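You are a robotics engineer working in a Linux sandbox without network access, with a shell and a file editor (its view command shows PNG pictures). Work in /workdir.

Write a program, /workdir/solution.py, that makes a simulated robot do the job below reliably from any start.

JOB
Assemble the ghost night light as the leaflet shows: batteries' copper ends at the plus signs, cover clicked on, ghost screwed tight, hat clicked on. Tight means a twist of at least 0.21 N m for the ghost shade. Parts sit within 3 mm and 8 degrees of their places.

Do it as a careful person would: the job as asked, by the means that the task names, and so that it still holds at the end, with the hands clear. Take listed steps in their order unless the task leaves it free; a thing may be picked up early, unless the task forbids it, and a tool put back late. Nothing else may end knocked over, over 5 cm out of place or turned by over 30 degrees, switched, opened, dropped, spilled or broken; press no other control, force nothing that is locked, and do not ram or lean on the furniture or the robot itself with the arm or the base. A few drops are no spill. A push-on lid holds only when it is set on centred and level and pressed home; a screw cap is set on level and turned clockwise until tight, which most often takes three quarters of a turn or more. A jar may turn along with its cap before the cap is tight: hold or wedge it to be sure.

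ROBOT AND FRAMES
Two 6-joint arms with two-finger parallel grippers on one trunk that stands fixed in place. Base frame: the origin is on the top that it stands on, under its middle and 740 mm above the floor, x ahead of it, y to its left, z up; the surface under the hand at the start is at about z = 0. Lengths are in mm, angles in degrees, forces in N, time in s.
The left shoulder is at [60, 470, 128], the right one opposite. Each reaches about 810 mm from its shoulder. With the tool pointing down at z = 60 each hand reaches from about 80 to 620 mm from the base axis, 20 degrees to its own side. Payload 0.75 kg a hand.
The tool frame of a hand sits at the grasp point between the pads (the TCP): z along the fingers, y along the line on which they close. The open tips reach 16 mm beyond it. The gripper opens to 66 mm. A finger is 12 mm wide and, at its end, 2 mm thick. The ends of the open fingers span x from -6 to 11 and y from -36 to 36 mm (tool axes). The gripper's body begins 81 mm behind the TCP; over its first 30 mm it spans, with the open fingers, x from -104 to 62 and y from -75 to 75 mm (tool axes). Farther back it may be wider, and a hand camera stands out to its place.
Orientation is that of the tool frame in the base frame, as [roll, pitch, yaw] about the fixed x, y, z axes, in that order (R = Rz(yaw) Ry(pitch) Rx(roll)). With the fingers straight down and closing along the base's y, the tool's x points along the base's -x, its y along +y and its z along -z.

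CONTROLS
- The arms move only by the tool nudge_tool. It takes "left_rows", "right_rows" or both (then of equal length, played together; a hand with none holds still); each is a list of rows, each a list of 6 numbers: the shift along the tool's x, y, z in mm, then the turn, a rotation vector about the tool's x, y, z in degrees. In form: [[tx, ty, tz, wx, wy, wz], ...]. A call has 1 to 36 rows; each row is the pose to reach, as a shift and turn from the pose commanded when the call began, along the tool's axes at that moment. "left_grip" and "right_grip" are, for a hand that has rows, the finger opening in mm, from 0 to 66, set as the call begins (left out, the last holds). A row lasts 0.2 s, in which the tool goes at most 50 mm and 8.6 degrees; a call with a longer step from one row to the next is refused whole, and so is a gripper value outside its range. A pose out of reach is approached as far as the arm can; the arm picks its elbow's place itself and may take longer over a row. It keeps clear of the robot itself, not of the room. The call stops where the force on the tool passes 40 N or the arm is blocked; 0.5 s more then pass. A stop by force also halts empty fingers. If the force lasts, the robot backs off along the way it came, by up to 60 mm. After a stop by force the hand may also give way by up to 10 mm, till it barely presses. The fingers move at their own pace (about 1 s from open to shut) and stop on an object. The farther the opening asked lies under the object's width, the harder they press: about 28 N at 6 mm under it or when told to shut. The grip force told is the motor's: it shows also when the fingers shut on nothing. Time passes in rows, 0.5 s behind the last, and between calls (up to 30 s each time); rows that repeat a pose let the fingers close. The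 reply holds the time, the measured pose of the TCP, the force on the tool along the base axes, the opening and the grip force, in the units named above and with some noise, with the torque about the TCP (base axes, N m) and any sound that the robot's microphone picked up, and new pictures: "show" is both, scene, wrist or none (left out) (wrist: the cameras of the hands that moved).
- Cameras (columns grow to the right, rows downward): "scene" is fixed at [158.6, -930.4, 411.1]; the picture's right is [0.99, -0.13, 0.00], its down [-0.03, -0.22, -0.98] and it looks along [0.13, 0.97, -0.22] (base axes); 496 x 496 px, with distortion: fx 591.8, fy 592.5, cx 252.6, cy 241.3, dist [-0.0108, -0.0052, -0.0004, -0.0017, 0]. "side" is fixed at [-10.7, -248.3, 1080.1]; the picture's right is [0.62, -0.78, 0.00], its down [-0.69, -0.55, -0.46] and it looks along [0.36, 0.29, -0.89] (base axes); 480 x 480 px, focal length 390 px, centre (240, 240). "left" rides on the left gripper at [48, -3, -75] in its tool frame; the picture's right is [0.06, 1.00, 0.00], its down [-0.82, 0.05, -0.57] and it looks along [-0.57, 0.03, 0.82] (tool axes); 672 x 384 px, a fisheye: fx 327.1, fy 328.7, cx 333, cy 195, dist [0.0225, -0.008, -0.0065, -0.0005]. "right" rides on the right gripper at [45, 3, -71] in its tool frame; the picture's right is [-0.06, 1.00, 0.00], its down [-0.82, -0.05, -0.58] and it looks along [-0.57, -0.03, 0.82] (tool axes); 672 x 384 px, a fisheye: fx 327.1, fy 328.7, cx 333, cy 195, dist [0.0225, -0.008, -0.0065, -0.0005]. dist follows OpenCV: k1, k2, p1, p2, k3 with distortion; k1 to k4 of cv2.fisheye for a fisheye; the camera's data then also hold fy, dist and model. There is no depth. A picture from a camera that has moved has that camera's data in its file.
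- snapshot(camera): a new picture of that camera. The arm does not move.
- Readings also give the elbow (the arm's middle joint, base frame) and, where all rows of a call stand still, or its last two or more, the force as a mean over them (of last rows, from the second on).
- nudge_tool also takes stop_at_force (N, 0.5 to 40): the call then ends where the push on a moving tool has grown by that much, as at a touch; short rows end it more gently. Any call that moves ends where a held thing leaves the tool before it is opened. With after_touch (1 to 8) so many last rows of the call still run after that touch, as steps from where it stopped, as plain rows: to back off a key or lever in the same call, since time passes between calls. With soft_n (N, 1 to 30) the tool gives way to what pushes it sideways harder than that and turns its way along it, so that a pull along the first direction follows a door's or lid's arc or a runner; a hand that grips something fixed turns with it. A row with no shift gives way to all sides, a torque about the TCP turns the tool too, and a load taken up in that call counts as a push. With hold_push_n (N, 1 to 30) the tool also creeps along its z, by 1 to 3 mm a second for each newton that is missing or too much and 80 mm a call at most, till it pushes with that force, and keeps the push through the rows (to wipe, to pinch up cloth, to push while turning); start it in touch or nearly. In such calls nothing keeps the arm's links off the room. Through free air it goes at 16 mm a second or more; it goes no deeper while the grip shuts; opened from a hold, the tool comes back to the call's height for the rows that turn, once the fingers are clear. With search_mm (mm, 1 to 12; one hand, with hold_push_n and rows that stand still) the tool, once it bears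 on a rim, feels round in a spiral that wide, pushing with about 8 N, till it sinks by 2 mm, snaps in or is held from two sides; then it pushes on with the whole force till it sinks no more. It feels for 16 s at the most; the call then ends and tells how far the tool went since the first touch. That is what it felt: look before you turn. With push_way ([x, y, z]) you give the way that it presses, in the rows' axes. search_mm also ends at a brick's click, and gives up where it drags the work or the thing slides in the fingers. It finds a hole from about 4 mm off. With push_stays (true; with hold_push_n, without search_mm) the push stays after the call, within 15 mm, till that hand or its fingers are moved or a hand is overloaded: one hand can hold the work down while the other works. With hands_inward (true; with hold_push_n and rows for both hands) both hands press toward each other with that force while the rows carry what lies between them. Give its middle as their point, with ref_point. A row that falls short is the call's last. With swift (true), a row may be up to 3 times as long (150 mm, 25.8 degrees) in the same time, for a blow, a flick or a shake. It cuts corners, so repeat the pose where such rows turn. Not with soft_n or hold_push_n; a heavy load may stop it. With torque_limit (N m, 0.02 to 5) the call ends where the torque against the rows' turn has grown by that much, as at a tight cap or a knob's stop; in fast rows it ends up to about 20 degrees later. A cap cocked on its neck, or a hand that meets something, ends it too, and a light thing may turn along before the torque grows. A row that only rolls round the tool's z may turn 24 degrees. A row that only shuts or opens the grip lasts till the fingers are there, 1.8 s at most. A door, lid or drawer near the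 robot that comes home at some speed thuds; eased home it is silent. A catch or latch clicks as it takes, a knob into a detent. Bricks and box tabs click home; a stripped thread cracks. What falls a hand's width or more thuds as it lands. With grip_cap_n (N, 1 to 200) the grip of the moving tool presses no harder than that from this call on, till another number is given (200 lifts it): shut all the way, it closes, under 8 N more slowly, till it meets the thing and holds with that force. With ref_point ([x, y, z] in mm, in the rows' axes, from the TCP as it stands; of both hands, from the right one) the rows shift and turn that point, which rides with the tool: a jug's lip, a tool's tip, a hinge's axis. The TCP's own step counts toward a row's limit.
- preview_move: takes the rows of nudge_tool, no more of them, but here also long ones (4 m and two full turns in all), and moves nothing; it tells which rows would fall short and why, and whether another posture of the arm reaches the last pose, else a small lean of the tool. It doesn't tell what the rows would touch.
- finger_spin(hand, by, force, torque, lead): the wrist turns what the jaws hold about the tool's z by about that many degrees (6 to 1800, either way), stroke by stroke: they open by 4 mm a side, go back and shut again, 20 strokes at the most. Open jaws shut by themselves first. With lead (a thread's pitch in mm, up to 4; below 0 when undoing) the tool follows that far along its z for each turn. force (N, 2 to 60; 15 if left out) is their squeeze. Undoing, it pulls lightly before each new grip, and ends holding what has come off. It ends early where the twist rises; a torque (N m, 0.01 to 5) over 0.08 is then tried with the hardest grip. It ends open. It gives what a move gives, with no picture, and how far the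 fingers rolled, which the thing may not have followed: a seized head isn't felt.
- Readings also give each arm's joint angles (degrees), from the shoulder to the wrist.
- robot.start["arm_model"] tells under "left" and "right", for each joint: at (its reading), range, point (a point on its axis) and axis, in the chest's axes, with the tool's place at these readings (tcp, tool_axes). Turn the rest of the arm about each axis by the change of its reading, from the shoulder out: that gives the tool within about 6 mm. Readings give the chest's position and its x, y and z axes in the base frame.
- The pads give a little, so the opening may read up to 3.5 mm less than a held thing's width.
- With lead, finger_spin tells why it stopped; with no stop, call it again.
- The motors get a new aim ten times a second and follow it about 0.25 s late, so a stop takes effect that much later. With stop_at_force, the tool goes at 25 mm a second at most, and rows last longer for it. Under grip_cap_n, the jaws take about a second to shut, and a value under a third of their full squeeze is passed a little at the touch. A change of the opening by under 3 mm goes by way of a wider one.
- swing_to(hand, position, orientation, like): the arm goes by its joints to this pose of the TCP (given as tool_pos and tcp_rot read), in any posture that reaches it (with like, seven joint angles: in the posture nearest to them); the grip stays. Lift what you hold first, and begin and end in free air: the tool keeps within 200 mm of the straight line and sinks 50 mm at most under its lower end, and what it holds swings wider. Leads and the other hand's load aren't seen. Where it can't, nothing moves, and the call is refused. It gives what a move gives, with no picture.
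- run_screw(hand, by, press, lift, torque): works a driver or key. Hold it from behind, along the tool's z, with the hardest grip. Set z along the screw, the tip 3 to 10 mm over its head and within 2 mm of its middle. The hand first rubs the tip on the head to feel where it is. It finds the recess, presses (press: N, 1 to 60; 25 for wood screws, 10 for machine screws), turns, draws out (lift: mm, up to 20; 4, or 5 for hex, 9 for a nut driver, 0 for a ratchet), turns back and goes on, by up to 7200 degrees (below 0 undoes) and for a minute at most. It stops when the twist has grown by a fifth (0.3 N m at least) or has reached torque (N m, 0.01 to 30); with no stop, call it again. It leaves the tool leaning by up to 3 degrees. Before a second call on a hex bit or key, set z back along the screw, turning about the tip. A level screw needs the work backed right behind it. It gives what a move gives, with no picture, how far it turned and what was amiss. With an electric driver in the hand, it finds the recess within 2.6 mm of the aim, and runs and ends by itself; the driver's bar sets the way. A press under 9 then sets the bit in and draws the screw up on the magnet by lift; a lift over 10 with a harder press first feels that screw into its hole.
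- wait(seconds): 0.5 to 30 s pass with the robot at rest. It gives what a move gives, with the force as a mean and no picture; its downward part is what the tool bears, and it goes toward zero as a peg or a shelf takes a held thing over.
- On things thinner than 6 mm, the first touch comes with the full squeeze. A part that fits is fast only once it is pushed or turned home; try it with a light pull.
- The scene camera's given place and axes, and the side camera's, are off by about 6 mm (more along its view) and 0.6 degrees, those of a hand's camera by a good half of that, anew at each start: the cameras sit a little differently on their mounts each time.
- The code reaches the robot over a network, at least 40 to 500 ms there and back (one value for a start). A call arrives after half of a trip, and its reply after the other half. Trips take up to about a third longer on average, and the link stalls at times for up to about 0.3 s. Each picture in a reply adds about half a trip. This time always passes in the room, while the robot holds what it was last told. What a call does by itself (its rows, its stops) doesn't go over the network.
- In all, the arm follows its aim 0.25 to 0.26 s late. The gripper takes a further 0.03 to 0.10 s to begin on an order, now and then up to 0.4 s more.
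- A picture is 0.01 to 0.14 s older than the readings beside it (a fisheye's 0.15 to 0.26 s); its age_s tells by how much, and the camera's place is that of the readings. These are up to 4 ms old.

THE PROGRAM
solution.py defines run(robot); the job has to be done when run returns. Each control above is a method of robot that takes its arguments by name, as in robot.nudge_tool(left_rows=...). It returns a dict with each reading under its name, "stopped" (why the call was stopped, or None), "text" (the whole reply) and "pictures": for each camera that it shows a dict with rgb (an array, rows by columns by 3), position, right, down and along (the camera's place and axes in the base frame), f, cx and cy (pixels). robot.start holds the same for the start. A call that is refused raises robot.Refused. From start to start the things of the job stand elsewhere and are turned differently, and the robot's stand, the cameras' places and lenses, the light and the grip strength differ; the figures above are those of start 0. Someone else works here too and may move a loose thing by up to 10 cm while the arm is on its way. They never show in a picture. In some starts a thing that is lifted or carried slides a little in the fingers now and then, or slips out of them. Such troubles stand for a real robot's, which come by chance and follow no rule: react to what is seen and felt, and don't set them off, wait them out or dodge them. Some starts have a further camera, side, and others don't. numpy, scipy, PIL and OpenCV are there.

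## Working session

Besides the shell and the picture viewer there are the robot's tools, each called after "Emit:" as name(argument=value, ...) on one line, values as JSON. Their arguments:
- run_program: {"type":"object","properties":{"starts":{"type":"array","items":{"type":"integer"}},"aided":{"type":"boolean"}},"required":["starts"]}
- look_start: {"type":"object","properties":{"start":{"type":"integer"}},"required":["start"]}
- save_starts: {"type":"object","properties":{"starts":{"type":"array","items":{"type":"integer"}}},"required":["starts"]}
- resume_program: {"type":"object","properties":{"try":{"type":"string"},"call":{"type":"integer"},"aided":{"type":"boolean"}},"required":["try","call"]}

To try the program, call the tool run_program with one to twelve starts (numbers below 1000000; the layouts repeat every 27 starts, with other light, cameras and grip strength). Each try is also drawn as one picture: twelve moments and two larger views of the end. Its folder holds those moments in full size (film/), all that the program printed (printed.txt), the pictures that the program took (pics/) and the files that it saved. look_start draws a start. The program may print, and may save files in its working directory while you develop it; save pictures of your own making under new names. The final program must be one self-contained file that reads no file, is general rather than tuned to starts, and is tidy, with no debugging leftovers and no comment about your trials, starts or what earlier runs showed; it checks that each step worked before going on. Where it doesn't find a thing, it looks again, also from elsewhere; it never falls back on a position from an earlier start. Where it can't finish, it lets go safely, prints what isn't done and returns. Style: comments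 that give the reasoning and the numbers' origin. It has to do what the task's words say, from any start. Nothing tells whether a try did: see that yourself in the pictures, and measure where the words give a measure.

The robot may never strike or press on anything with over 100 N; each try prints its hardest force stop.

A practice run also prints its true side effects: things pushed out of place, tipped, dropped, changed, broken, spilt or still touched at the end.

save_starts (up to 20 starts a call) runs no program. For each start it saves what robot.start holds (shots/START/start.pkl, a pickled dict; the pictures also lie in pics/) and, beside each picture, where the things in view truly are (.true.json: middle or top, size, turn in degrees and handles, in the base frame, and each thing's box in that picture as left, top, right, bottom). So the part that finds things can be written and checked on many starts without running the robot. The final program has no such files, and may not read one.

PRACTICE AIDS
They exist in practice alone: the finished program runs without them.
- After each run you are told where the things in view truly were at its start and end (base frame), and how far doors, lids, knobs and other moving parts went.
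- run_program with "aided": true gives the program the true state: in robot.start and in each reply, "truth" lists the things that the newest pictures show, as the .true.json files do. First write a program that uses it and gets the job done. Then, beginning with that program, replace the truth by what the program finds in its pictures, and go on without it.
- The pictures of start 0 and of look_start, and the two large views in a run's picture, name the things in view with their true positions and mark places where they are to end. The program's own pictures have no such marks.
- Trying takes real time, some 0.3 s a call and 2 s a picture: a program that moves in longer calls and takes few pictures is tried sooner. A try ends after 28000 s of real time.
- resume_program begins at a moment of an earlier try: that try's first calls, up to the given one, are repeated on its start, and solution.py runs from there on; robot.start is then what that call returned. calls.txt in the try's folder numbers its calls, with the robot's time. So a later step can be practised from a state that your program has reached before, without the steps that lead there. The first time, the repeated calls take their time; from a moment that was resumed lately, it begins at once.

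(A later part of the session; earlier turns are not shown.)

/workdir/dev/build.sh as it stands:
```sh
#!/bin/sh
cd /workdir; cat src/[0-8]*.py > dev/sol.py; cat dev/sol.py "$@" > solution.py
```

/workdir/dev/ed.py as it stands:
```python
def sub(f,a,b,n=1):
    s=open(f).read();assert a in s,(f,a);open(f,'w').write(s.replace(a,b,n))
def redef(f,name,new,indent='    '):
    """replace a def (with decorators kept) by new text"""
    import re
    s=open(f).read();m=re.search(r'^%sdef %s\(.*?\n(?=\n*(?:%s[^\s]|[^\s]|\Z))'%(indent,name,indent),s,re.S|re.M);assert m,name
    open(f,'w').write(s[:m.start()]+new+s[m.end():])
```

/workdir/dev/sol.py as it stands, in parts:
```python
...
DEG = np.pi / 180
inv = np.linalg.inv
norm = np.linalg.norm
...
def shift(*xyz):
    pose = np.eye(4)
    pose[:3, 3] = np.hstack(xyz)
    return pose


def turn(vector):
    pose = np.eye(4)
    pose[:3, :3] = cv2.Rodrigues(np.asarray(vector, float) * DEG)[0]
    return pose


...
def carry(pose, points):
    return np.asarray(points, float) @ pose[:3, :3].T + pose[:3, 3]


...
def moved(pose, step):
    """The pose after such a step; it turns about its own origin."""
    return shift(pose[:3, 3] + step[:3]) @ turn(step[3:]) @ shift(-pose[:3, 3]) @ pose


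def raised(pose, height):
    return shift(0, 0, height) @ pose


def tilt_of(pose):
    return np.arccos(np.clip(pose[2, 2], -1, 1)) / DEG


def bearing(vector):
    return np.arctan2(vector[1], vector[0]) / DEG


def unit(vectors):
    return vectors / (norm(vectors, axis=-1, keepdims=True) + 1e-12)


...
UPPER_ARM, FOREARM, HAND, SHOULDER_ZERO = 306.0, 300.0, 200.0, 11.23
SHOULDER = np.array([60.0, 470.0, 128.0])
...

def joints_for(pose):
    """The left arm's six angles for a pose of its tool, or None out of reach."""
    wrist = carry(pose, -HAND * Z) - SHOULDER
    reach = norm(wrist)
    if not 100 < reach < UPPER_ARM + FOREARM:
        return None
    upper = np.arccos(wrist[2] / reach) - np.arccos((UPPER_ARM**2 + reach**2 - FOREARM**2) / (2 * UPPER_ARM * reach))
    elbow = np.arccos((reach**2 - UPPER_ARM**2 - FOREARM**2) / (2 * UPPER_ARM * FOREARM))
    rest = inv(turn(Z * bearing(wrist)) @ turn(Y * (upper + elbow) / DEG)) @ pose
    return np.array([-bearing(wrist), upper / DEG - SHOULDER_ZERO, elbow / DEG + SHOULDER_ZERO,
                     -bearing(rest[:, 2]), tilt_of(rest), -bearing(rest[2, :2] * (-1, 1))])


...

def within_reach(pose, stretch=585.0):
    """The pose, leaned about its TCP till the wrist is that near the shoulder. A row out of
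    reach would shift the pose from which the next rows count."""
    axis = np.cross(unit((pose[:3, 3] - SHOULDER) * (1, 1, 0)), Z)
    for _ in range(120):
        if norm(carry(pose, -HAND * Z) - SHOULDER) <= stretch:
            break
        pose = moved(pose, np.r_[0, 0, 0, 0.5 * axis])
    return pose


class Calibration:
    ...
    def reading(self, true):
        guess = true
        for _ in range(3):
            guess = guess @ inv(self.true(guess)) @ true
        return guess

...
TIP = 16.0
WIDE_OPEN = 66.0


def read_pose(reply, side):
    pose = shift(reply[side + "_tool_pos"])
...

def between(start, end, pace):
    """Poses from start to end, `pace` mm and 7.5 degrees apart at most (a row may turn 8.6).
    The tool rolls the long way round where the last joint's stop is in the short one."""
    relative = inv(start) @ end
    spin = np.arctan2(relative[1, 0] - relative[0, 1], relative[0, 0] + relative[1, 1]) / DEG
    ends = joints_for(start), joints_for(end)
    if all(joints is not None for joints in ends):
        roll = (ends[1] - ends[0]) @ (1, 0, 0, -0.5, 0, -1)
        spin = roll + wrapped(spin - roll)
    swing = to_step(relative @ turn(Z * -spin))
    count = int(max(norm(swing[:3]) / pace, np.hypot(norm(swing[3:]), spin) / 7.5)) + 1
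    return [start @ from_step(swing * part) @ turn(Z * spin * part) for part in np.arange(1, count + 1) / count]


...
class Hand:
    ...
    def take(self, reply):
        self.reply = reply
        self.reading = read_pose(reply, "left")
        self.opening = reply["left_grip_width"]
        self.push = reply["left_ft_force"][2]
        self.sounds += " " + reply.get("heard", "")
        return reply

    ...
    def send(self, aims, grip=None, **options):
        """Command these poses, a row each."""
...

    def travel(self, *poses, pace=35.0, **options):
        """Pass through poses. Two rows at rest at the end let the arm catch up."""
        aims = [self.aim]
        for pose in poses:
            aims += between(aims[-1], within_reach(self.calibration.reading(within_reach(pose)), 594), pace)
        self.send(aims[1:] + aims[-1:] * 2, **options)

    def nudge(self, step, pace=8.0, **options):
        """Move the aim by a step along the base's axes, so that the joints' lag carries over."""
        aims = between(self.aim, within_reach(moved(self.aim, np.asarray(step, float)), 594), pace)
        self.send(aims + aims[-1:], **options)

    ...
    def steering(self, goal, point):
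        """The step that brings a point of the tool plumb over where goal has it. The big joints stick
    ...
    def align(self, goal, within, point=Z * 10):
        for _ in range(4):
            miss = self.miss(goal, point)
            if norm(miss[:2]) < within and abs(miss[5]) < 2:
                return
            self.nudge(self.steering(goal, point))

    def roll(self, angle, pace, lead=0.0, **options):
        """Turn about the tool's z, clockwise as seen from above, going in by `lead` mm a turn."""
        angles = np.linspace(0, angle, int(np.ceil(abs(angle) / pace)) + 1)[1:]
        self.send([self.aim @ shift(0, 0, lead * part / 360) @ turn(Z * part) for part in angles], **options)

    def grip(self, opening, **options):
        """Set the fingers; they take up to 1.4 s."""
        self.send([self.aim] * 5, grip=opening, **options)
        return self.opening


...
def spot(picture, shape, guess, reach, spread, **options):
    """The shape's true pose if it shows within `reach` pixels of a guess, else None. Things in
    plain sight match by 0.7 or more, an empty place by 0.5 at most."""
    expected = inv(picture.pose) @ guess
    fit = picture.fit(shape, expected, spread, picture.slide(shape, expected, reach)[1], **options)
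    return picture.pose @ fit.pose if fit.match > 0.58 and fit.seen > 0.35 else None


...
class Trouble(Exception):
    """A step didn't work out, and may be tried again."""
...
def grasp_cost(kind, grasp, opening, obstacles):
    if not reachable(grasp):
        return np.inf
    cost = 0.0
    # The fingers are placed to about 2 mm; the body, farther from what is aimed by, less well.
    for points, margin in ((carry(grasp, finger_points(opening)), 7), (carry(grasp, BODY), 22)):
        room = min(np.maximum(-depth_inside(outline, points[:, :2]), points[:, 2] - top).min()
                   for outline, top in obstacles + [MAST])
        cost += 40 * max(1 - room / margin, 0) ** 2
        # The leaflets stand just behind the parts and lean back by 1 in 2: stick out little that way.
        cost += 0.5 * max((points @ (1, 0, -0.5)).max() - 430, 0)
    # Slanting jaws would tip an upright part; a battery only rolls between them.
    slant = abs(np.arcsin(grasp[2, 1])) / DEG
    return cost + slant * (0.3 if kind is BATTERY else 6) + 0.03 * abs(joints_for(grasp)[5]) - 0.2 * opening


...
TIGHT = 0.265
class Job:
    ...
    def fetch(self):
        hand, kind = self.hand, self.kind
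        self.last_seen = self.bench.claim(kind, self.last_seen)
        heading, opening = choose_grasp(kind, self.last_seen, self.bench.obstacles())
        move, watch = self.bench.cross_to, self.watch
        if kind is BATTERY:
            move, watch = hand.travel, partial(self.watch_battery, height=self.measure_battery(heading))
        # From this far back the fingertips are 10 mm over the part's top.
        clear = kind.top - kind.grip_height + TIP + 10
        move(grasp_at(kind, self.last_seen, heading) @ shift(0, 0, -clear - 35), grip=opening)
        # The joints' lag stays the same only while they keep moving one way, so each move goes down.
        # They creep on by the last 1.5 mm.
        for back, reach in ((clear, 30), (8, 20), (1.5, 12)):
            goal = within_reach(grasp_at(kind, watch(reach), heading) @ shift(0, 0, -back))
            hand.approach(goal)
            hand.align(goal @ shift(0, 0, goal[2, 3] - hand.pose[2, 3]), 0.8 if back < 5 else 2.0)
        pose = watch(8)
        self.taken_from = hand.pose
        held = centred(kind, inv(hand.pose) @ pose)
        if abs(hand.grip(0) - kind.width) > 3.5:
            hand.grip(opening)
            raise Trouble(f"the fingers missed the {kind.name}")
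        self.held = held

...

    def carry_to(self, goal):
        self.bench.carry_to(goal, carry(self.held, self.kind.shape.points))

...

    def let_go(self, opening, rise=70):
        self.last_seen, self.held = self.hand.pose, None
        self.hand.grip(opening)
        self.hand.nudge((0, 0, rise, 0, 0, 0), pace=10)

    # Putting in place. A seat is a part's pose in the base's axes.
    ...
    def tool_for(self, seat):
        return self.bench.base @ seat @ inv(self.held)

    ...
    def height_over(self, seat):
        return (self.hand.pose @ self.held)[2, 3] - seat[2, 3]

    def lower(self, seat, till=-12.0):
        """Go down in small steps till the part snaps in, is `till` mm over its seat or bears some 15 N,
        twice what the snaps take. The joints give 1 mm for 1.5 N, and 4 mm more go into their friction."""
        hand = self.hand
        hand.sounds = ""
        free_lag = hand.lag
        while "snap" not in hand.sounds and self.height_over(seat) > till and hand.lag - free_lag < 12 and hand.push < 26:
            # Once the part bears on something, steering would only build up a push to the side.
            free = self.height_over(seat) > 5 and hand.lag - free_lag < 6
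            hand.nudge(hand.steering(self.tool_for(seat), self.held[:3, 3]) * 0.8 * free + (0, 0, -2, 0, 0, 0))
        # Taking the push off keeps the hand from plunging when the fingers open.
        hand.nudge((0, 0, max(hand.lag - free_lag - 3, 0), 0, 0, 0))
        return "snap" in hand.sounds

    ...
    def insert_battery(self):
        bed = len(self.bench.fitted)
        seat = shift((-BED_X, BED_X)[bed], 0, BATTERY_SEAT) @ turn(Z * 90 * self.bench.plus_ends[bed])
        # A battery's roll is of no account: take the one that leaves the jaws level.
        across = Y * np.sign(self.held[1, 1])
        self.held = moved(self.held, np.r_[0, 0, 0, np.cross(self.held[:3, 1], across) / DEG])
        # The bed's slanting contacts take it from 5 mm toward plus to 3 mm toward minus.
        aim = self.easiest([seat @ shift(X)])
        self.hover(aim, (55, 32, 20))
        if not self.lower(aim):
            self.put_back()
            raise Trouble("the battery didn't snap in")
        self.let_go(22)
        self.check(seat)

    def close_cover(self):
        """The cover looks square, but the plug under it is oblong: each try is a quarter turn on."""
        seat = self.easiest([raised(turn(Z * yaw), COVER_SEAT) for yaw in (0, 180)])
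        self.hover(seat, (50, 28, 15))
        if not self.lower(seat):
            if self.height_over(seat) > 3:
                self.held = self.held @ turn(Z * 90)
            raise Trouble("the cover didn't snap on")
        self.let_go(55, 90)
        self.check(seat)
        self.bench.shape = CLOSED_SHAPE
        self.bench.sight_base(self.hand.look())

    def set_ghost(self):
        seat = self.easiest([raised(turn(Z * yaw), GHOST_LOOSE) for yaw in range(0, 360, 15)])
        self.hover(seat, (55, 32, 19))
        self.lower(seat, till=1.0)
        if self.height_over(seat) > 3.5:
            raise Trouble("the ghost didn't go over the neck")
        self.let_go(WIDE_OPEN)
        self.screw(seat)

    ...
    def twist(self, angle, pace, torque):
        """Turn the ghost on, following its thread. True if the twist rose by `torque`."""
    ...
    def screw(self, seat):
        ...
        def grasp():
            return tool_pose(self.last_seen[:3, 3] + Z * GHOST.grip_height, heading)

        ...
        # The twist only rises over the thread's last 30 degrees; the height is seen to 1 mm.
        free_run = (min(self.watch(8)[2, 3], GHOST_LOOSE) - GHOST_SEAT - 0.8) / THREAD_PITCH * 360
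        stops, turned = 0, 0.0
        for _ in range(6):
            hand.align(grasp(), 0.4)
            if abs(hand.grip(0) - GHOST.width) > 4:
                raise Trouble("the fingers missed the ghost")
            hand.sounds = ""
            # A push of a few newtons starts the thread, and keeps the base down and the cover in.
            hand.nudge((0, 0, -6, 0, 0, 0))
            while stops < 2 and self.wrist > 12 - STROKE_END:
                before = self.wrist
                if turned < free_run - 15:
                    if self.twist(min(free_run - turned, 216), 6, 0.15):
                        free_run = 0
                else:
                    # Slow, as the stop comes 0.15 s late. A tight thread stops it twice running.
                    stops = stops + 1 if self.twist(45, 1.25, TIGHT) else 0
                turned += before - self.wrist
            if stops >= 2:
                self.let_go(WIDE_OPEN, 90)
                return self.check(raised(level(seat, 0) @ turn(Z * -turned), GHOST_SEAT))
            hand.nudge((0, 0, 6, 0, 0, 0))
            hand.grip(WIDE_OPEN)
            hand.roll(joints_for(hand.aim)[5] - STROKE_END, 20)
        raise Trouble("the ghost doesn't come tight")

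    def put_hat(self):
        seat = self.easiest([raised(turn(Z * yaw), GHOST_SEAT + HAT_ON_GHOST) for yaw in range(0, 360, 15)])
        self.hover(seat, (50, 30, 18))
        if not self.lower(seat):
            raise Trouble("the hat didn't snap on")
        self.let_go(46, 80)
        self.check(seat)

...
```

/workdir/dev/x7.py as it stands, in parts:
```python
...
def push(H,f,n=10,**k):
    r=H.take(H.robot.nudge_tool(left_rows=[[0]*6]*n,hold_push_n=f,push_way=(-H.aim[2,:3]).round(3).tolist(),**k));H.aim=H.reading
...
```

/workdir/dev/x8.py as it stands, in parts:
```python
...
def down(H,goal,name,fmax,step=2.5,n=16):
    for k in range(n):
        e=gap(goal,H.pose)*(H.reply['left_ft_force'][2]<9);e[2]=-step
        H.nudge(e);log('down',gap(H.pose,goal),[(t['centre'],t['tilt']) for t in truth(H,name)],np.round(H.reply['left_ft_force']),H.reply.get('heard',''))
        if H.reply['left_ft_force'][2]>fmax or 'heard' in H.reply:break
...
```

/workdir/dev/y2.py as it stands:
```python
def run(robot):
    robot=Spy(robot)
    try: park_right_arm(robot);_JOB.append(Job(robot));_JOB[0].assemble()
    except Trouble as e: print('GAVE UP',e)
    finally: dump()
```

```bash
cd /workdir && cp -r src /tmp/src_026 && cat > /tmp/e.py <<'E'
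from ed import *
K,H,P,B,G,J=['src/%s.py'%n for n in('40_kin','50_hand','60_parts','65_bench','68_grasp','70_job')]
redef(K,'joints_for','''def upper_arm_angle(wrist):
    """From the vertical, in radians, for the wrist's place from the shoulder."""
    reach = norm(wrist)
    return np.arccos(wrist[2] / reach) - np.arccos((UPPER_ARM**2 + reach**2 - FOREARM**2) / (2 * UPPER_ARM * reach))


def joints_for(pose):
    """The left arm's six angles for a pose of its tool, or None out of reach."""
    wrist = carry(pose, -HAND * Z) - SHOULDER
    reach = norm(wrist)
    if not 100 < reach < UPPER_ARM + FOREARM:
        return None
    upper = upper_arm_angle(wrist)
    elbow = np.arccos((reach**2 - UPPER_ARM**2 - FOREARM**2) / (2 * UPPER_ARM * FOREARM))
    rest = inv(turn(Z * bearing(wrist)) @ turn(Y * (upper + elbow) / DEG)) @ pose
    return np.array([-bearing(wrist), upper / DEG - SHOULDER_ZERO, elbow / DEG + SHOULDER_ZERO,
                     -bearing(rest[:, 2]), tilt_of(rest), -bearing(rest[2, :2] * (-1, 1))])
''','')
redef(K,'within_reach','''def within_reach(pose, slack=0.0):
    """The pose, leaned about its TCP as far as the arm needs. The wrist gets 597 mm from the
    shoulder, and a row beyond that would shift the pose from which the next rows count. With the
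    wrist near, the elbow swings back toward the wall, which it meets 42 mm left of the shoulder."""
    axis = np.cross(unit((pose[:3, 3] - SHOULDER) * (1, 1, 0)), Z)
    for _ in range(120):
        wrist = carry(pose, -HAND * Z) - SHOULDER
        too_far = norm(wrist) > 585 + slack
        if not too_far and UPPER_ARM * np.sin(upper_arm_angle(wrist)) * min(unit(wrist[:2])[1], 0) < 20 + slack:
            break
        pose = moved(pose, np.r_[0, 0, 0, axis * (0.5 if too_far else -0.5)])
    return pose
''','')
redef(H,'travel','''    def travel(self, *poses, pace=35.0, **options):
        """Pass through poses. Two rows at rest at the end let the arm catch up."""
        aims = [self.aim]
        for pose in poses:
            for aim in between(aims[-1], self.calibration.reading(within_reach(pose)), pace):
                aims += between(aims[-1], within_reach(aim, SLACK), pace + 1, 8.4)
        self.send(aims[1:] + aims[-1:] * 2, **options)
''')
sub(H,'np.asarray(step, float)), 594)','np.asarray(step, float)), SLACK)')
sub(H,'''def between(start, end, pace):
    """Poses from start to end, `pace` mm and 7.5 degrees apart''','''def between(start, end, pace, angle=7.5):
    """Poses from start to end, `pace` mm and `angle` degrees apart''')
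sub(H,'spin) / 7.5','spin) / angle')
sub(H,'WIDE_OPEN = 66.0\n','WIDE_OPEN = 66.0\n# An aim may lie this much nearer to the arm\'s limits than the pose that it is to bring about.\nSLACK = 9.0\n')
redef(H,'align','''    def align(self, goal, within, sink=False):
        """Get the fingertips plumb over their goal and, with `sink`, down to its height."""
        for _ in range(6 if sink else 4):
            miss = self.miss(goal, Z * 10)
            drop = miss[2] if sink and miss[2] < -1.2 else 0
            if norm(miss[:2]) < within and abs(miss[5]) < 2 and not drop:
                return
            self.nudge(self.steering(goal, Z * 10) + (0, 0, 0.8 * drop, 0, 0, 0))

    def back_out(self, start, height):
        """Rise plumb from start. On turning back the joints break loose one by one, which would
        drag the fingers 4 mm sideways, and the light base with them: so the first bit is steered."""
        self.align(start, 1.0)
        for _ in range(8):
            if self.pose[2, 3] < start[2, 3] + 9:
                self.nudge(self.steering(start, Z * 10) + (0, 0, 4, 0, 0, 0))
        self.nudge((0, 0, start[2, 3] + height - self.pose[2, 3], 0, 0, 0), pace=10)
''')
sub(P,'fit.match > 0.58','fit.match > 0.52')
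sub(P,'match by 0.7 or more','match by 0.55 or more')
sub(G,'''    slant = abs(np.arcsin(grasp[2, 1])) / DEG
''','''    slant = np.mean([abs(np.arcsin(within_reach(raised(grasp, height))[2, 1])) for height in (0, 50)]) / DEG
''')
sub(J,'''            hand.align(goal @ shift(0, 0, goal[2, 3] - hand.pose[2, 3]), 0.8 if back < 5 else 2.0)
''','''            hand.align(goal @ shift(0, 0, max(goal[2, 3] - hand.pose[2, 3], 0)), 0.8 if back < 5 else 2.0, sink=back < 5)
''')
redef(J,'let_go','''    def let_go(self, opening, rise=70):
        self.last_seen, self.held = self.hand.pose, None
        self.hand.grip(opening)
        self.hand.back_out(self.last_seen, rise)
''')
redef(J,'lower','''    def lower(self, seat, till=-12.0):
        """Go down in small steps till the part snaps in, is `till` mm over its seat or bears some 14 N,
        twice what the snaps take. True if it snapped."""
        hand = self.hand
        hand.sounds = ""
        while "snap" not in hand.sounds and self.height_over(seat) > till and hand.push < 14 and hand.lag < 16:
            # Once the part bears on something, steering would only build up a push to the side.
            free = self.height_over(seat) > 5 and hand.push < 5
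            hand.nudge(hand.steering(self.tool_for(seat), self.held[:3, 3]) * 0.8 * free + (0, 0, -2, 0, 0, 0))
        hand.ease_off()
        return "snap" in hand.sounds
''')
sub(H,'''        self.push = reply["left_ft_force"][2]
''','''        # On the way down, the joints' friction shows as 5 N of push.
        self.push = reply["left_ft_force"][2] - 5
''')
sub(H,'''    def roll(self''','''    def ease_off(self):
        """Take the push off, or the hand plunges when the fingers open. The joints give 1 mm for 1.5 N."""
        self.nudge((0, 0, max(self.push, 0) / 1.5, 0, 0, 0))

    def roll(self''')
sub(J,'''    def carry_to(self, goal):
''','''    def lift_off(self):
        self.hand.back_out(self.hand.pose, 25)

    def carry_to(self, goal):
''')
sub(J,'''        if not self.lower(aim):
''','''        if not self.lower(aim):
            self.lift_off()
''')
sub(J,'self.let_go(22)','self.let_go(20)')
sub(J,'''            if self.height_over(seat) > 3:
                self.held = self.held @ turn(Z * 90)
''','''            self.lift_off()
            self.held = self.held @ turn(Z * 90)
''')
sub(J,'''            raise Trouble("the ghost didn't go''','''            self.lift_off()
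            raise Trouble("the ghost didn't go''')
sub(J,'''            raise Trouble("the hat didn't snap''','''            self.lift_off()
            raise Trouble("the hat didn't snap''')
sub(J,'''            # A push of a few newtons starts the thread, and keeps the base down and the cover in.
            hand.nudge((0, 0, -6, 0, 0, 0))
''','''            # A push of a few newtons starts the thread and keeps the base down.
            sunk = 6
            hand.nudge((0, 0, -sunk, 0, 0, 0))
''')
sub(J,'''                    # Slow, as the stop comes 0.15 s late. A tight thread stops it twice running.
                    stops = stops + 1 if self.twist(45, 1.25, TIGHT) else 0
''','''                    # Some 8 N of push keep the cover in its snap under the twist.
                    while not stops and hand.push < 7 and sunk < 20:
                        hand.nudge((0, 0, -2, 0, 0, 0))
                        sunk += 2
                    # Slow, as the stop comes 0.15 s late. A second, lighter try shows that it was the thread's.
                    stops = stops + 1 if self.twist(45, 1.25, 0.18 if stops else TIGHT) else 0
''')
sub(J,'''            if stops >= 2:
''','''            hand.nudge((0, 0, sunk, 0, 0, 0))
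            if stops >= 2:
''')
sub(J,'''            hand.nudge((0, 0, 6, 0, 0, 0))
            hand.grip(WIDE_OPEN)''','''            hand.grip(WIDE_OPEN)''')
E
./py /tmp/e.py && dev/build.sh dev/trace.py dev/y2.py; grep -B3 -A12 "twist True" runs/026_start6/log.txt | cut -c1-210 | head -40
```

```text
twist False (45, 1.25, 0.265) [] [([361.0, 182.0, 36.0], 90.0, 0), ([360.0, 182.0, 83.0], 139.0, 0)]
  #269 t404 nudge [0.0 0.0 0.5 0.0 0.0 45.0] {'torque_limit': 0.265} @ [364.0 187.7 90.6] F [-2, 2, -1] Mz -0.21 g 52.80 stopped in row 18 (left hand): the torque grew by the amount asked; the commanded pose is
  #270 t405 nudge [1.4 -1.4 -1.9 0.2 0.3 -0.6]  @ [364.4 187.9 90.7] F [-2, 5, -3] Mz -0.14 g 52.80  
twist True (45, 1.25, 0.265) [] [([361.0, 183.0, 37.0], 91.0, 0), ([360.0, 183.0, 83.0], 121.0, 0)]
  #271 t408 nudge [0.0 0.0 0.5 -0.0 -0.0 45.0] {'torque_limit': 0.265} @ [364.4 187.7 91.0] F [-2, 2, -2] Mz 0.00 g 52.80 stopped in row 8 (left hand): the torque grew by the amount asked; the commanded pose is
  #272 t409 nudge [1.5 -1.3 -1.5 0.1 0.3 -0.5]  @ [364.4 187.6 91.2] F [-4, 5, -3] Mz -0.07 g 52.80  
twist True (45, 1.25, 0.265) ['pop'] [([361.0, 183.0, 37.0], 89.0, 1), ([360.0, 183.0, 83.0], 115.0, 1)]
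  #273 t411 nudge [0.0 -0.0 0.0 -0.0 0.0 -0.0] {'left_grip': 66.0} @ [364.3 187.3 91.3] F [1, -1, -2] Mz -0.04 g 66.00  
  #274 t414 nudge [-3.6 0.7 -89.9 -0.0 0.0 -0.0]  @ [362.8 187.5 170.7] F [-2, 2, -9] Mz -0.01 g 66.00  
spot 60 GHOST [1.3 0.2 0.0 -0.0 0.0 -5.4] z 34.05 m 0.58 s 1.00 FAIL
  #276 t421 nudge [0.5 -1.0 -34.8 14.4 1.1 -149.5]  @ [364.8 182.7 206.3] F [-2, 2, -8] Mz -0.05 g 66.00  
spot 61 GHOST [-0.9 -0.1 0.0 0.1 -0.1 -0.6] z 34.02 m 0.64 s 1.00 
CHECKED ghost [([361.0, 183.0, 83.0], 115.0, 0)]
  #278 t425 nudge [-244.7 30.3 62.4 5.6 -9.0 -81.7] {'left_grip': 46.0} @ [157.6 91.0 106.6] F [1, -4, 6] Mz 0.07 g 45.90  
spot 62 HAT [0.0 3.3 3.7 -1.0 -0.0 -0.0] z -1.14 m 0.96 s 1.00 
  #280 t427 nudge [5.0 -2.8 39.5 0.6 0.6 0.0]  @ [154.8 97.0 70.0] F [0, -5, 7] Mz -0.01 g 45.90  
spot 63 HAT [-0.2 -0.2 0.3 0.0 0.2 0.0] z -0.80 m 1.00 s 1.00 
  #282 t429 nudge [-1.9 -1.0 46.1 0.0 0.2 0.1]  @ [155.2 97.4 22.4] F [0, -4, 6] Mz -0.01 g 45.90  
spot 64 HAT [-0.3 0.0 0.0 0.5 0.1 0.0] z -0.75 m 0.95 s 0.87 
```

Emit:
run_program(starts=[1,6,9,11,7,14,15,16,17,18,19,20], aided=true)

```text
start 1: the program ran to its end; ended at 434 s after 361 calls; force stops 0; side effects: nl lid is still touched; picture: runs/027_start1/film.png
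truly, at the start (base frame, mm): green battery middle [167.0, 162.0, 7.0], turned -120.0 degrees; green battery middle [251.0, 382.0, 7.0], turned 48.0 degrees; bulb cover middle [442.0, 400.0, 11.0], turned 24.0 degrees; ghost shade middle [474.0, -18.0, 48.0], turned -148.0 degrees; witch hat middle [351.0, 54.0, 23.0], turned -93.0 degrees; eyeball stopper middle [261.0, -359.0, 25.0], turned -90.0 degrees; potion stand middle [366.0, -297.0, 10.0], turned -90.0 degrees; pumpkin stopper middle [261.0, -315.0, 26.0], turned -90.0 degrees; leaflet middle [645.0, -297.0, 133.0], turned -90.0 degrees; oval potion bottle middle [261.0, -212.0, 35.0], turned -110.0 degrees; night light base middle [361.0, 183.0, 15.0], turned -90.0 degrees; round potion bottle middle [416.0, -132.0, 35.0], turned -70.0 degrees; six-sided potion bottle middle [261.0, -137.0, 35.0], turned -75.0 degrees; square potion bottle middle [341.0, -92.0, 35.0], turned -115.0 degrees; leaflet middle [651.0, 204.0, 133.0], turned -92.0 degrees
truly, at the end (base frame, mm): green battery middle [346.0, 183.0, 16.0], turned -89.0 degrees; green battery middle [376.0, 183.0, 17.0], turned -91.0 degrees; bulb cover middle [360.0, 181.0, 64.0], turned 91.0 degrees; ghost shade middle [474.0, -18.0, 48.0], turned -148.0 degrees; witch hat middle [351.0, 54.0, 23.0], turned -93.0 degrees; night light base middle [360.0, 183.0, 15.0], turned -90.0 degrees; eyeball stopper middle [261.0, -359.0, 25.0], turned -90.0 degrees; potion stand middle [366.0, -297.0, 10.0], turned -90.0 degrees; pumpkin stopper middle [261.0, -315.0, 26.0], turned -90.0 degrees; square potion bottle middle [341.0, -92.0, 35.0], turned -115.0 degrees; leaflet middle [651.0, 204.0, 133.0], turned -92.0 degrees; round potion bottle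 middle [416.0, -132.0, 35.0], turned -70.0 degrees; leaflet middle [645.0, -297.0, 133.0], turned -90.0 degrees; six-sided potion bottle middle [261.0, -137.0, 35.0], turned -75.0 degrees; oval potion bottle middle [261.0, -212.0, 35.0], turned -110.0 degrees
GAVE UP the cover didn't snap on

start 6: the program ran to its end; ended at 436 s after 319 calls; force stops 0; side effects: none; picture: runs/027_start6/film.png
truly, at the start (base frame, mm): green battery middle [299.0, 289.0, 14.0], turned 78.0 degrees; green battery middle [242.0, 203.0, 7.0], turned -1.0 degrees; bulb cover middle [389.0, 319.0, 11.0], turned -109.0 degrees; ghost shade middle [245.0, 16.0, 48.0], turned 85.0 degrees; witch hat middle [147.0, 92.0, 23.0], turned -157.0 degrees; eyeball stopper middle [261.0, -359.0, 25.0], turned -90.0 degrees; potion stand middle [366.0, -297.0, 10.0], turned -90.0 degrees; pumpkin stopper middle [261.0, -315.0, 26.0], turned -90.0 degrees; leaflet middle [645.0, -297.0, 133.0], turned -90.0 degrees; oval potion bottle middle [261.0, -212.0, 35.0], turned -110.0 degrees; leaflet middle [616.0, 286.0, 133.0], turned -97.0 degrees; night light base middle [361.0, 183.0, 15.0], turned -90.0 degrees; round potion bottle middle [416.0, -132.0, 35.0], turned -70.0 degrees; six-sided potion bottle middle [261.0, -137.0, 35.0], turned -75.0 degrees; square potion bottle middle [341.0, -92.0, 35.0], turned -115.0 degrees
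truly, at the end (base frame, mm): green battery middle [377.0, 184.0, 17.0], turned -91.0 degrees; green battery middle [347.0, 184.0, 17.0], turned -89.0 degrees; bulb cover middle [361.0, 184.0, 37.0], turned -90.0 degrees; ghost shade middle [361.0, 184.0, 83.0], turned 121.0 degrees; witch hat middle [361.0, 184.0, 147.0], turned -124.0 degrees; night light base middle [362.0, 184.0, 15.0], turned -90.0 degrees; eyeball stopper middle [261.0, -359.0, 25.0], turned -90.0 degrees; potion stand middle [366.0, -297.0, 10.0], turned -90.0 degrees; pumpkin stopper middle [261.0, -315.0, 26.0], turned -90.0 degrees; leaflet middle [616.0, 286.0, 133.0], turned -97.0 degrees; leaflet middle [645.0, -297.0, 133.0], turned -90.0 degrees; square potion bottle middle [341.0, -92.0, 35.0], turned -115.0 degrees; oval potion bottle middle [261.0, -212.0, 35.0], turned -110.0 degrees; round potion bottle middle [416.0, -132.0, 35.0], turned -70.0 degrees; six-sided potion bottle middle [261.0, -137.0, 35.0], turned -75.0 degrees

start 9: the program ran to its end; ended at 478 s after 338 calls; force stops 0; side effects: none; picture: runs/027_start9/film.png
truly, at the start (base frame, mm): green battery middle [149.0, 31.0, 7.0], turned -82.0 degrees; green battery middle [413.0, 51.0, 7.0], turned 72.0 degrees; bulb cover middle [380.0, 339.0, 11.0], turned -84.0 degrees; ghost shade middle [187.0, 293.0, 48.0], turned -2.0 degrees; witch hat middle [260.0, 25.0, 23.0], turned -132.0 degrees; eyeball stopper middle [261.0, -359.0, 25.0], turned -90.0 degrees; potion stand middle [366.0, -297.0, 10.0], turned -90.0 degrees; pumpkin stopper middle [261.0, -315.0, 26.0], turned -90.0 degrees; leaflet middle [645.0, -297.0, 133.0], turned -90.0 degrees; oval potion bottle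 middle [261.0, -212.0, 35.0], turned -110.0 degrees; night light base middle [361.0, 183.0, 15.0], turned -90.0 degrees; round potion bottle middle [416.0, -132.0, 35.0], turned -70.0 degrees; six-sided potion bottle middle [261.0, -137.0, 35.0], turned -75.0 degrees; square potion bottle middle [341.0, -92.0, 35.0], turned -115.0 degrees
truly, at the end (base frame, mm): green battery middle [377.0, 182.0, 17.0], turned -90.0 degrees; green battery middle [347.0, 182.0, 16.0], turned -90.0 degrees; bulb cover middle [361.0, 182.0, 36.0], turned -90.0 degrees; ghost shade middle [361.0, 182.0, 82.0], turned 15.0 degrees; witch hat middle [361.0, 182.0, 146.0], turned -101.0 degrees; night light base middle [361.0, 182.0, 15.0], turned -90.0 degrees; eyeball stopper middle [261.0, -359.0, 25.0], turned -90.0 degrees; potion stand middle [366.0, -297.0, 10.0], turned -90.0 degrees; pumpkin stopper middle [261.0, -315.0, 26.0], turned -90.0 degrees; leaflet middle [645.0, -297.0, 133.0], turned -90.0 degrees; leaflet middle [670.0, 147.0, 133.0], turned -86.0 degrees; square potion bottle middle [341.0, -92.0, 35.0], turned -115.0 degrees; oval potion bottle middle [261.0, -212.0, 35.0], turned -110.0 degrees; round potion bottle middle [416.0, -132.0, 35.0], turned -70.0 degrees; six-sided potion bottle middle [261.0, -137.0, 35.0], turned -75.0 degrees

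start 11: the program ran to its end; ended at 493 s after 321 calls; force stops 0; side effects: none; picture: runs/027_start11/film.png
truly, at the start (base frame, mm): green battery middle [183.0, 328.0, 7.0], turned 144.0 degrees; green battery middle [381.0, 294.0, 7.0], turned 39.0 degrees; bulb cover middle [470.0, 205.0, 11.0], turned -173.0 degrees; ghost shade middle [222.0, 187.0, 48.0], turned 55.0 degrees; witch hat middle [305.0, 52.0, 23.0], turned 9.0 degrees; eyeball stopper middle [261.0, -359.0, 25.0], turned -90.0 degrees; potion stand middle [366.0, -297.0, 10.0], turned -90.0 degrees; pumpkin stopper middle [261.0, -315.0, 26.0], turned -90.0 degrees; leaflet middle [645.0, -297.0, 133.0], turned -90.0 degrees; oval potion bottle middle [261.0, -212.0, 35.0], turned -110.0 degrees; round potion bottle middle [416.0, -132.0, 35.0], turned -70.0 degrees; six-sided potion bottle middle [261.0, -137.0, 35.0], turned -75.0 degrees; night light base middle [361.0, 183.0, 15.0], turned -90.0 degrees; square potion bottle middle [341.0, -92.0, 35.0], turned -115.0 degrees
truly, at the end (base frame, mm): green battery middle [376.0, 184.0, 17.0], turned -91.0 degrees; green battery middle [346.0, 184.0, 16.0], turned -91.0 degrees; bulb cover middle [361.0, 184.0, 36.0], turned -90.0 degrees; ghost shade middle [361.0, 184.0, 82.0], turned 82.0 degrees; witch hat middle [361.0, 184.0, 146.0], turned 23.0 degrees; night light base middle [361.0, 184.0, 15.0], turned -90.0 degrees; eyeball stopper middle [261.0, -359.0, 25.0], turned -90.0 degrees; potion stand middle [366.0, -297.0, 10.0], turned -90.0 degrees; pumpkin stopper middle [261.0, -315.0, 26.0], turned -90.0 degrees; leaflet middle [636.0, 150.0, 133.0], turned -91.0 degrees; leaflet middle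 [645.0, -297.0, 133.0], turned -90.0 degrees; square potion bottle middle [341.0, -92.0, 35.0], turned -115.0 degrees; oval potion bottle middle [261.0, -212.0, 35.0], turned -110.0 degrees; round potion bottle middle [416.0, -132.0, 35.0], turned -70.0 degrees; six-sided potion bottle middle [261.0, -137.0, 35.0], turned -75.0 degrees

start 7: the program ran to its end; ended at 462 s after 292 calls; force stops 0; side effects: none; picture: runs/027_start7/film.png
truly, at the start (base frame, mm): green battery middle [504.0, 324.0, 7.0], turned 85.0 degrees; green battery middle [275.0, 258.0, 7.0], turned 135.0 degrees; bulb cover middle [416.0, 368.0, 11.0], turned 159.0 degrees; ghost shade middle [471.0, 114.0, 48.0], turned -157.0 degrees; witch hat middle [183.0, 69.0, 23.0], turned -67.0 degrees; square potion bottle middle [341.0, -42.0, 35.0], turned -115.0 degrees; six-sided potion bottle middle [261.0, -87.0, 35.0], turned -75.0 degrees; round potion bottle middle [416.0, -82.0, 35.0], turned -70.0 degrees; oval potion bottle middle [261.0, -162.0, 35.0], turned -110.0 degrees; night light base middle [361.0, 233.0, 15.0], turned -90.0 degrees; leaflet middle [650.0, 308.0, 133.0], turned -85.0 degrees; pumpkin stopper middle [261.0, -265.0, 26.0], turned -90.0 degrees; potion stand middle [366.0, -247.0, 10.0], turned -90.0 degrees; eyeball stopper middle [261.0, -310.0, 25.0], turned -90.0 degrees
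truly, at the end (base frame, mm): green battery middle [346.0, 233.0, 16.0], turned -90.0 degrees; green battery middle [376.0, 233.0, 16.0], turned -90.0 degrees; bulb cover middle [361.0, 233.0, 36.0], turned -90.0 degrees; ghost shade middle [361.0, 233.0, 82.0], turned -15.0 degrees; witch hat middle [361.0, 233.0, 146.0], turned -37.0 degrees; night light base middle [361.0, 233.0, 15.0], turned -90.0 degrees; eyeball stopper middle [261.0, -310.0, 25.0], turned -90.0 degrees; pumpkin stopper middle [261.0, -265.0, 26.0], turned -90.0 degrees; potion stand middle [366.0, -247.0, 10.0], turned -90.0 degrees; leaflet middle [650.0, 308.0, 133.0], turned -85.0 degrees; square potion bottle middle [341.0, -42.0, 35.0], turned -115.0 degrees; oval potion bottle middle [261.0, -162.0, 35.0], turned -110.0 degrees; round potion bottle middle [416.0, -82.0, 35.0], turned -70.0 degrees; six-sided potion bottle middle [261.0, -87.0, 35.0], turned -75.0 degrees; leaflet middle [645.0, -247.0, 133.0], turned -90.0 degrees

start 14: the program ran to its end; ended at 527 s after 324 calls; force stops 0; side effects: none; picture: runs/027_start14/film.png
truly, at the start (base frame, mm): green battery middle [102.0, 130.0, 7.0], turned -68.0 degrees; green battery middle [245.0, 84.0, 7.0], turned -170.0 degrees; bulb cover middle [364.0, 302.0, 11.0], turned 3.0 degrees; ghost shade middle [488.0, 237.0, 48.0], turned 94.0 degrees; witch hat middle [387.0, 77.0, 23.0], turned 159.0 degrees; eyeball stopper middle [261.0, -359.0, 25.0], turned -90.0 degrees; potion stand middle [366.0, -297.0, 10.0], turned -90.0 degrees; pumpkin stopper middle [261.0, -315.0, 26.0], turned -90.0 degrees; leaflet middle [645.0, -297.0, 133.0], turned -90.0 degrees; oval potion bottle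 middle [261.0, -212.0, 35.0], turned -110.0 degrees; night light base middle [361.0, 183.0, 15.0], turned -90.0 degrees; round potion bottle middle [416.0, -132.0, 35.0], turned -70.0 degrees; six-sided potion bottle middle [261.0, -137.0, 35.0], turned -75.0 degrees; square potion bottle middle [341.0, -92.0, 35.0], turned -115.0 degrees
truly, at the end (base frame, mm): green battery middle [377.0, 183.0, 17.0], turned -91.0 degrees; green battery middle [347.0, 183.0, 17.0], turned -91.0 degrees; bulb cover middle [362.0, 183.0, 36.0], turned -90.0 degrees; ghost shade middle [362.0, 183.0, 82.0], turned -121.0 degrees; witch hat middle [362.0, 183.0, 146.0], turned -169.0 degrees; night light base middle [362.0, 183.0, 15.0], turned -90.0 degrees; eyeball stopper middle [261.0, -359.0, 25.0], turned -90.0 degrees; potion stand middle [366.0, -297.0, 10.0], turned -90.0 degrees; pumpkin stopper middle [261.0, -315.0, 26.0], turned -90.0 degrees; leaflet middle [645.0, -297.0, 133.0], turned -90.0 degrees; leaflet middle [667.0, 210.0, 133.0], turned -92.0 degrees; square potion bottle middle [341.0, -92.0, 35.0], turned -115.0 degrees; oval potion bottle middle [261.0, -212.0, 35.0], turned -110.0 degrees; round potion bottle middle [416.0, -132.0, 35.0], turned -70.0 degrees; six-sided potion bottle middle [261.0, -137.0, 35.0], turned -75.0 degrees

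start 15: the program ran to its end; ended at 588 s after 360 calls; force stops 0; side effects: none; picture: runs/027_start15/film.png
truly, at the start (base frame, mm): green battery middle [205.0, 70.0, 7.0], turned 174.0 degrees; green battery middle [256.0, 226.0, 7.0], turned 103.0 degrees; bulb cover middle [387.0, 398.0, 11.0], turned -57.0 degrees; ghost shade middle [499.0, 80.0, 48.0], turned -97.0 degrees; witch hat middle [309.0, 35.0, 23.0], turned -162.0 degrees; eyeball stopper middle [261.0, -359.0, 25.0], turned -90.0 degrees; potion stand middle [366.0, -297.0, 10.0], turned -90.0 degrees; pumpkin stopper middle [261.0, -315.0, 26.0], turned -90.0 degrees; night light base middle [361.0, 183.0, 15.0], turned -90.0 degrees; leaflet middle [645.0, -297.0, 133.0], turned -90.0 degrees; oval potion bottle middle [261.0, -212.0, 35.0], turned -110.0 degrees; round potion bottle middle [416.0, -132.0, 35.0], turned -70.0 degrees; six-sided potion bottle middle [261.0, -137.0, 35.0], turned -75.0 degrees; leaflet middle [658.0, 193.0, 133.0], turned -92.0 degrees; square potion bottle middle [341.0, -92.0, 35.0], turned -115.0 degrees
truly, at the end (base frame, mm): green battery middle [346.0, 183.0, 17.0], turned -90.0 degrees; green battery middle [376.0, 183.0, 17.0], turned -90.0 degrees; bulb cover middle [361.0, 182.0, 36.0], turned -90.0 degrees; ghost shade middle [361.0, 182.0, 82.0], turned -93.0 degrees; witch hat middle [361.0, 182.0, 146.0], turned -146.0 degrees; night light base middle [361.0, 183.0, 15.0], turned -90.0 degrees; eyeball stopper middle [261.0, -359.0, 25.0], turned -90.0 degrees; potion stand middle [366.0, -297.0, 10.0], turned -90.0 degrees; pumpkin stopper middle [261.0, -315.0, 26.0], turned -90.0 degrees; leaflet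 middle [645.0, -297.0, 133.0], turned -90.0 degrees; leaflet middle [658.0, 193.0, 133.0], turned -92.0 degrees; square potion bottle middle [341.0, -92.0, 35.0], turned -115.0 degrees; oval potion bottle middle [261.0, -212.0, 35.0], turned -110.0 degrees; round potion bottle middle [416.0, -132.0, 35.0], turned -70.0 degrees; six-sided potion bottle middle [261.0, -137.0, 35.0], turned -75.0 degrees

start 16: the program ran to its end; ended at 434 s after 301 calls; force stops 0; side effects: none; picture: runs/027_start16/film.png
truly, at the start (base frame, mm): green battery middle [129.0, 163.0, 7.0], turned 51.0 degrees; green battery middle [390.0, 308.0, 7.0], turned -27.0 degrees; bulb cover middle [310.0, 397.0, 11.0], turned 2.0 degrees; ghost shade middle [361.0, 73.0, 48.0], turned 150.0 degrees; witch hat middle [205.0, 127.0, 23.0], turned -71.0 degrees; eyeball stopper middle [261.0, -359.0, 25.0], turned -90.0 degrees; potion stand middle [366.0, -297.0, 10.0], turned -90.0 degrees; pumpkin stopper middle [261.0, -315.0, 26.0], turned -90.0 degrees; leaflet middle [645.0, -297.0, 133.0], turned -90.0 degrees; oval potion bottle middle [261.0, -212.0, 35.0], turned -110.0 degrees; night light base middle [361.0, 183.0, 15.0], turned -90.0 degrees; round potion bottle middle [416.0, -132.0, 35.0], turned -70.0 degrees; six-sided potion bottle middle [261.0, -137.0, 35.0], turned -75.0 degrees; leaflet middle [633.0, 184.0, 133.0], turned -82.0 degrees; square potion bottle middle [341.0, -92.0, 35.0], turned -115.0 degrees
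truly, at the end (base frame, mm): green battery middle [346.0, 183.0, 16.0], turned -90.0 degrees; green battery middle [376.0, 183.0, 17.0], turned -90.0 degrees; bulb cover middle [361.0, 183.0, 36.0], turned -89.0 degrees; ghost shade middle [361.0, 183.0, 82.0], turned 175.0 degrees; witch hat middle [361.0, 183.0, 146.0], turned -40.0 degrees; night light base middle [361.0, 183.0, 15.0], turned -90.0 degrees; eyeball stopper middle [261.0, -359.0, 25.0], turned -90.0 degrees; potion stand middle [366.0, -297.0, 10.0], turned -90.0 degrees; pumpkin stopper middle [261.0, -315.0, 26.0], turned -90.0 degrees; leaflet middle [633.0, 184.0, 133.0], turned -82.0 degrees; leaflet middle [645.0, -297.0, 133.0], turned -90.0 degrees; square potion bottle middle [341.0, -92.0, 35.0], turned -115.0 degrees; oval potion bottle middle [261.0, -212.0, 35.0], turned -110.0 degrees; round potion bottle middle [416.0, -132.0, 35.0], turned -70.0 degrees; six-sided potion bottle middle [261.0, -137.0, 35.0], turned -75.0 degrees

start 17: the program ran to its end; ended at 424 s after 289 calls; force stops 0; side effects: none; picture: runs/027_start17/film.png
truly, at the start (base frame, mm): green battery middle [197.0, 252.0, 7.0], turned -73.0 degrees; green battery middle [239.0, 146.0, 7.0], turned -12.0 degrees; bulb cover middle [389.0, 379.0, 11.0], turned 111.0 degrees; ghost shade middle [480.0, 178.0, 48.0], turned -52.0 degrees; witch hat middle [369.0, 75.0, 23.0], turned 98.0 degrees; eyeball stopper middle [261.0, -359.0, 25.0], turned -90.0 degrees; potion stand middle [366.0, -297.0, 10.0], turned -90.0 degrees; pumpkin stopper middle [261.0, -315.0, 26.0], turned -90.0 degrees; leaflet middle [645.0, -297.0, 133.0], turned -90.0 degrees; oval potion bottle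 middle [261.0, -212.0, 35.0], turned -110.0 degrees; round potion bottle middle [416.0, -132.0, 35.0], turned -70.0 degrees; night light base middle [361.0, 183.0, 15.0], turned -90.0 degrees; six-sided potion bottle middle [261.0, -137.0, 35.0], turned -75.0 degrees; square potion bottle middle [341.0, -92.0, 35.0], turned -115.0 degrees
truly, at the end (base frame, mm): green battery middle [376.0, 184.0, 17.0], turned -90.0 degrees; green battery middle [346.0, 183.0, 17.0], turned -89.0 degrees; bulb cover middle [361.0, 184.0, 36.0], turned -90.0 degrees; ghost shade middle [361.0, 184.0, 82.0], turned 97.0 degrees; witch hat middle [361.0, 184.0, 146.0], turned -170.0 degrees; night light base middle [361.0, 184.0, 15.0], turned -90.0 degrees; eyeball stopper middle [261.0, -359.0, 25.0], turned -90.0 degrees; potion stand middle [366.0, -297.0, 10.0], turned -90.0 degrees; pumpkin stopper middle [261.0, -315.0, 26.0], turned -90.0 degrees; leaflet middle [662.0, 185.0, 133.0], turned -88.0 degrees; leaflet middle [645.0, -297.0, 133.0], turned -90.0 degrees; square potion bottle middle [341.0, -92.0, 35.0], turned -115.0 degrees; oval potion bottle middle [261.0, -212.0, 35.0], turned -110.0 degrees; round potion bottle middle [416.0, -132.0, 35.0], turned -70.0 degrees; six-sided potion bottle middle [261.0, -137.0, 35.0], turned -75.0 degrees

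start 18: the program ran to its end; ended at 485 s after 318 calls; force stops 0; side effects: none; picture: runs/027_start18/film.png
truly, at the start (base frame, mm): green battery middle [488.0, 316.0, 7.0], turned -58.0 degrees; green battery middle [344.0, 42.0, 7.0], turned -150.0 degrees; bulb cover middle [374.0, 355.0, 11.0], turned -104.0 degrees; ghost shade middle [483.0, 157.0, 48.0], turned 56.0 degrees; witch hat middle [265.0, -41.0, 23.0], turned 128.0 degrees; eyeball stopper middle [261.0, -359.0, 25.0], turned -90.0 degrees; potion stand middle [366.0, -297.0, 10.0], turned -90.0 degrees; pumpkin stopper middle [261.0, -315.0, 26.0], turned -90.0 degrees; night light base middle [361.0, 183.0, 15.0], turned -90.0 degrees; leaflet middle [645.0, -297.0, 133.0], turned -90.0 degrees; oval potion bottle middle [261.0, -212.0, 35.0], turned -110.0 degrees; round potion bottle middle [416.0, -132.0, 35.0], turned -70.0 degrees; leaflet middle [668.0, 222.0, 133.0], turned -89.0 degrees; six-sided potion bottle middle [261.0, -137.0, 35.0], turned -75.0 degrees; square potion bottle middle [341.0, -92.0, 35.0], turned -115.0 degrees
truly, at the end (base frame, mm): green battery middle [346.0, 183.0, 17.0], turned -89.0 degrees; green battery middle [376.0, 183.0, 16.0], turned -90.0 degrees; bulb cover middle [360.0, 183.0, 36.0], turned -90.0 degrees; ghost shade middle [360.0, 183.0, 82.0], turned -165.0 degrees; witch hat middle [360.0, 183.0, 146.0], turned 158.0 degrees; night light base middle [360.0, 183.0, 15.0], turned -90.0 degrees; eyeball stopper middle [261.0, -359.0, 25.0], turned -90.0 degrees; potion stand middle [366.0, -297.0, 10.0], turned -90.0 degrees; pumpkin stopper middle [261.0, -315.0, 26.0], turned -90.0 degrees; leaflet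 middle [645.0, -297.0, 133.0], turned -90.0 degrees; leaflet middle [668.0, 222.0, 133.0], turned -89.0 degrees; square potion bottle middle [341.0, -92.0, 35.0], turned -115.0 degrees; oval potion bottle middle [261.0, -212.0, 35.0], turned -110.0 degrees; round potion bottle middle [416.0, -132.0, 35.0], turned -70.0 degrees; six-sided potion bottle middle [261.0, -137.0, 35.0], turned -75.0 degrees

start 19: the program ran to its end; ended at 452 s after 275 calls; force stops 0; side effects: none; picture: runs/027_start19/film.png
truly, at the start (base frame, mm): green battery middle [377.0, 304.0, 7.0], turned -54.0 degrees; green battery middle [492.0, 223.0, 7.0], turned -11.0 degrees; bulb cover middle [456.0, 431.0, 11.0], turned 127.0 degrees; ghost shade middle [375.0, 36.0, 48.0], turned 129.0 degrees; witch hat middle [149.0, 176.0, 23.0], turned -98.0 degrees; eyeball stopper middle [261.0, -359.0, 25.0], turned -90.0 degrees; potion stand middle [366.0, -297.0, 10.0], turned -90.0 degrees; pumpkin stopper middle [261.0, -315.0, 26.0], turned -90.0 degrees; night light base middle [361.0, 183.0, 15.0], turned -90.0 degrees; leaflet middle [645.0, -297.0, 133.0], turned -90.0 degrees; oval potion bottle middle [261.0, -212.0, 35.0], turned -110.0 degrees; round potion bottle middle [416.0, -132.0, 35.0], turned -70.0 degrees; six-sided potion bottle middle [261.0, -137.0, 35.0], turned -75.0 degrees; leaflet middle [637.0, 181.0, 133.0], turned -90.0 degrees; square potion bottle middle [341.0, -92.0, 35.0], turned -115.0 degrees
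truly, at the end (base frame, mm): green battery middle [377.0, 182.0, 16.0], turned -90.0 degrees; green battery middle [347.0, 182.0, 17.0], turned -91.0 degrees; bulb cover middle [362.0, 182.0, 36.0], turned -90.0 degrees; ghost shade middle [362.0, 182.0, 82.0], turned 146.0 degrees; witch hat middle [362.0, 182.0, 146.0], turned -67.0 degrees; night light base middle [362.0, 182.0, 15.0], turned -90.0 degrees; eyeball stopper middle [261.0, -359.0, 25.0], turned -90.0 degrees; potion stand middle [366.0, -297.0, 10.0], turned -90.0 degrees; pumpkin stopper middle [261.0, -315.0, 26.0], turned -90.0 degrees; leaflet middle [637.0, 181.0, 133.0], turned -90.0 degrees; leaflet middle [645.0, -297.0, 133.0], turned -90.0 degrees; square potion bottle middle [341.0, -92.0, 35.0], turned -115.0 degrees; oval potion bottle middle [261.0, -212.0, 35.0], turned -110.0 degrees; round potion bottle middle [416.0, -132.0, 35.0], turned -70.0 degrees; six-sided potion bottle middle [261.0, -137.0, 35.0], turned -75.0 degrees

start 20: the program ran to its end; ended at 346 s after 224 calls; force stops 0; side effects: none; picture: runs/027_start20/film.png
truly, at the start (base frame, mm): green battery middle [369.0, 316.0, 7.0], turned -146.0 degrees; green battery middle [180.0, 206.0, 7.0], turned 15.0 degrees; bulb cover middle [461.0, 322.0, 11.0], turned -88.0 degrees; ghost shade middle [431.0, -11.0, 48.0], turned 171.0 degrees; witch hat middle [278.0, 49.0, 23.0], turned -131.0 degrees; eyeball stopper middle [261.0, -359.0, 25.0], turned -90.0 degrees; potion stand middle [366.0, -297.0, 10.0], turned -90.0 degrees; pumpkin stopper middle [261.0, -315.0, 26.0], turned -90.0 degrees; leaflet middle [645.0, -297.0, 133.0], turned -90.0 degrees; oval potion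 bottle middle [261.0, -212.0, 35.0], turned -110.0 degrees; night light base middle [361.0, 183.0, 15.0], turned -90.0 degrees; round potion bottle middle [416.0, -132.0, 35.0], turned -70.0 degrees; six-sided potion bottle middle [261.0, -137.0, 35.0], turned -75.0 degrees; square potion bottle middle [341.0, -92.0, 35.0], turned -115.0 degrees
truly, at the end (base frame, mm): green battery middle [377.0, 183.0, 17.0], turned -90.0 degrees; green battery middle [347.0, 183.0, 17.0], turned -89.0 degrees; bulb cover middle [361.0, 183.0, 36.0], turned 90.0 degrees; ghost shade middle [463.0, -50.0, 27.0], turned -135.0 degrees; witch hat middle [278.0, 49.0, 23.0], turned -131.0 degrees; eyeball stopper middle [261.0, -359.0, 25.0], turned -90.0 degrees; potion stand middle [366.0, -297.0, 10.0], turned -90.0 degrees; pumpkin stopper middle [261.0, -315.0, 26.0], turned -90.0 degrees; night light base middle [361.0, 183.0, 15.0], turned -90.0 degrees; leaflet middle [645.0, -297.0, 133.0], turned -90.0 degrees; oval potion bottle middle [261.0, -212.0, 35.0], turned -110.0 degrees; round potion bottle middle [416.0, -132.0, 35.0], turned -70.0 degrees; six-sided potion bottle middle [261.0, -137.0, 35.0], turned -75.0 degrees; leaflet middle [657.0, 206.0, 133.0], turned -95.0 degrees; square potion bottle middle [341.0, -92.0, 35.0], turned -115.0 degrees
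GAVE UP no loose ghost is to be seen
```

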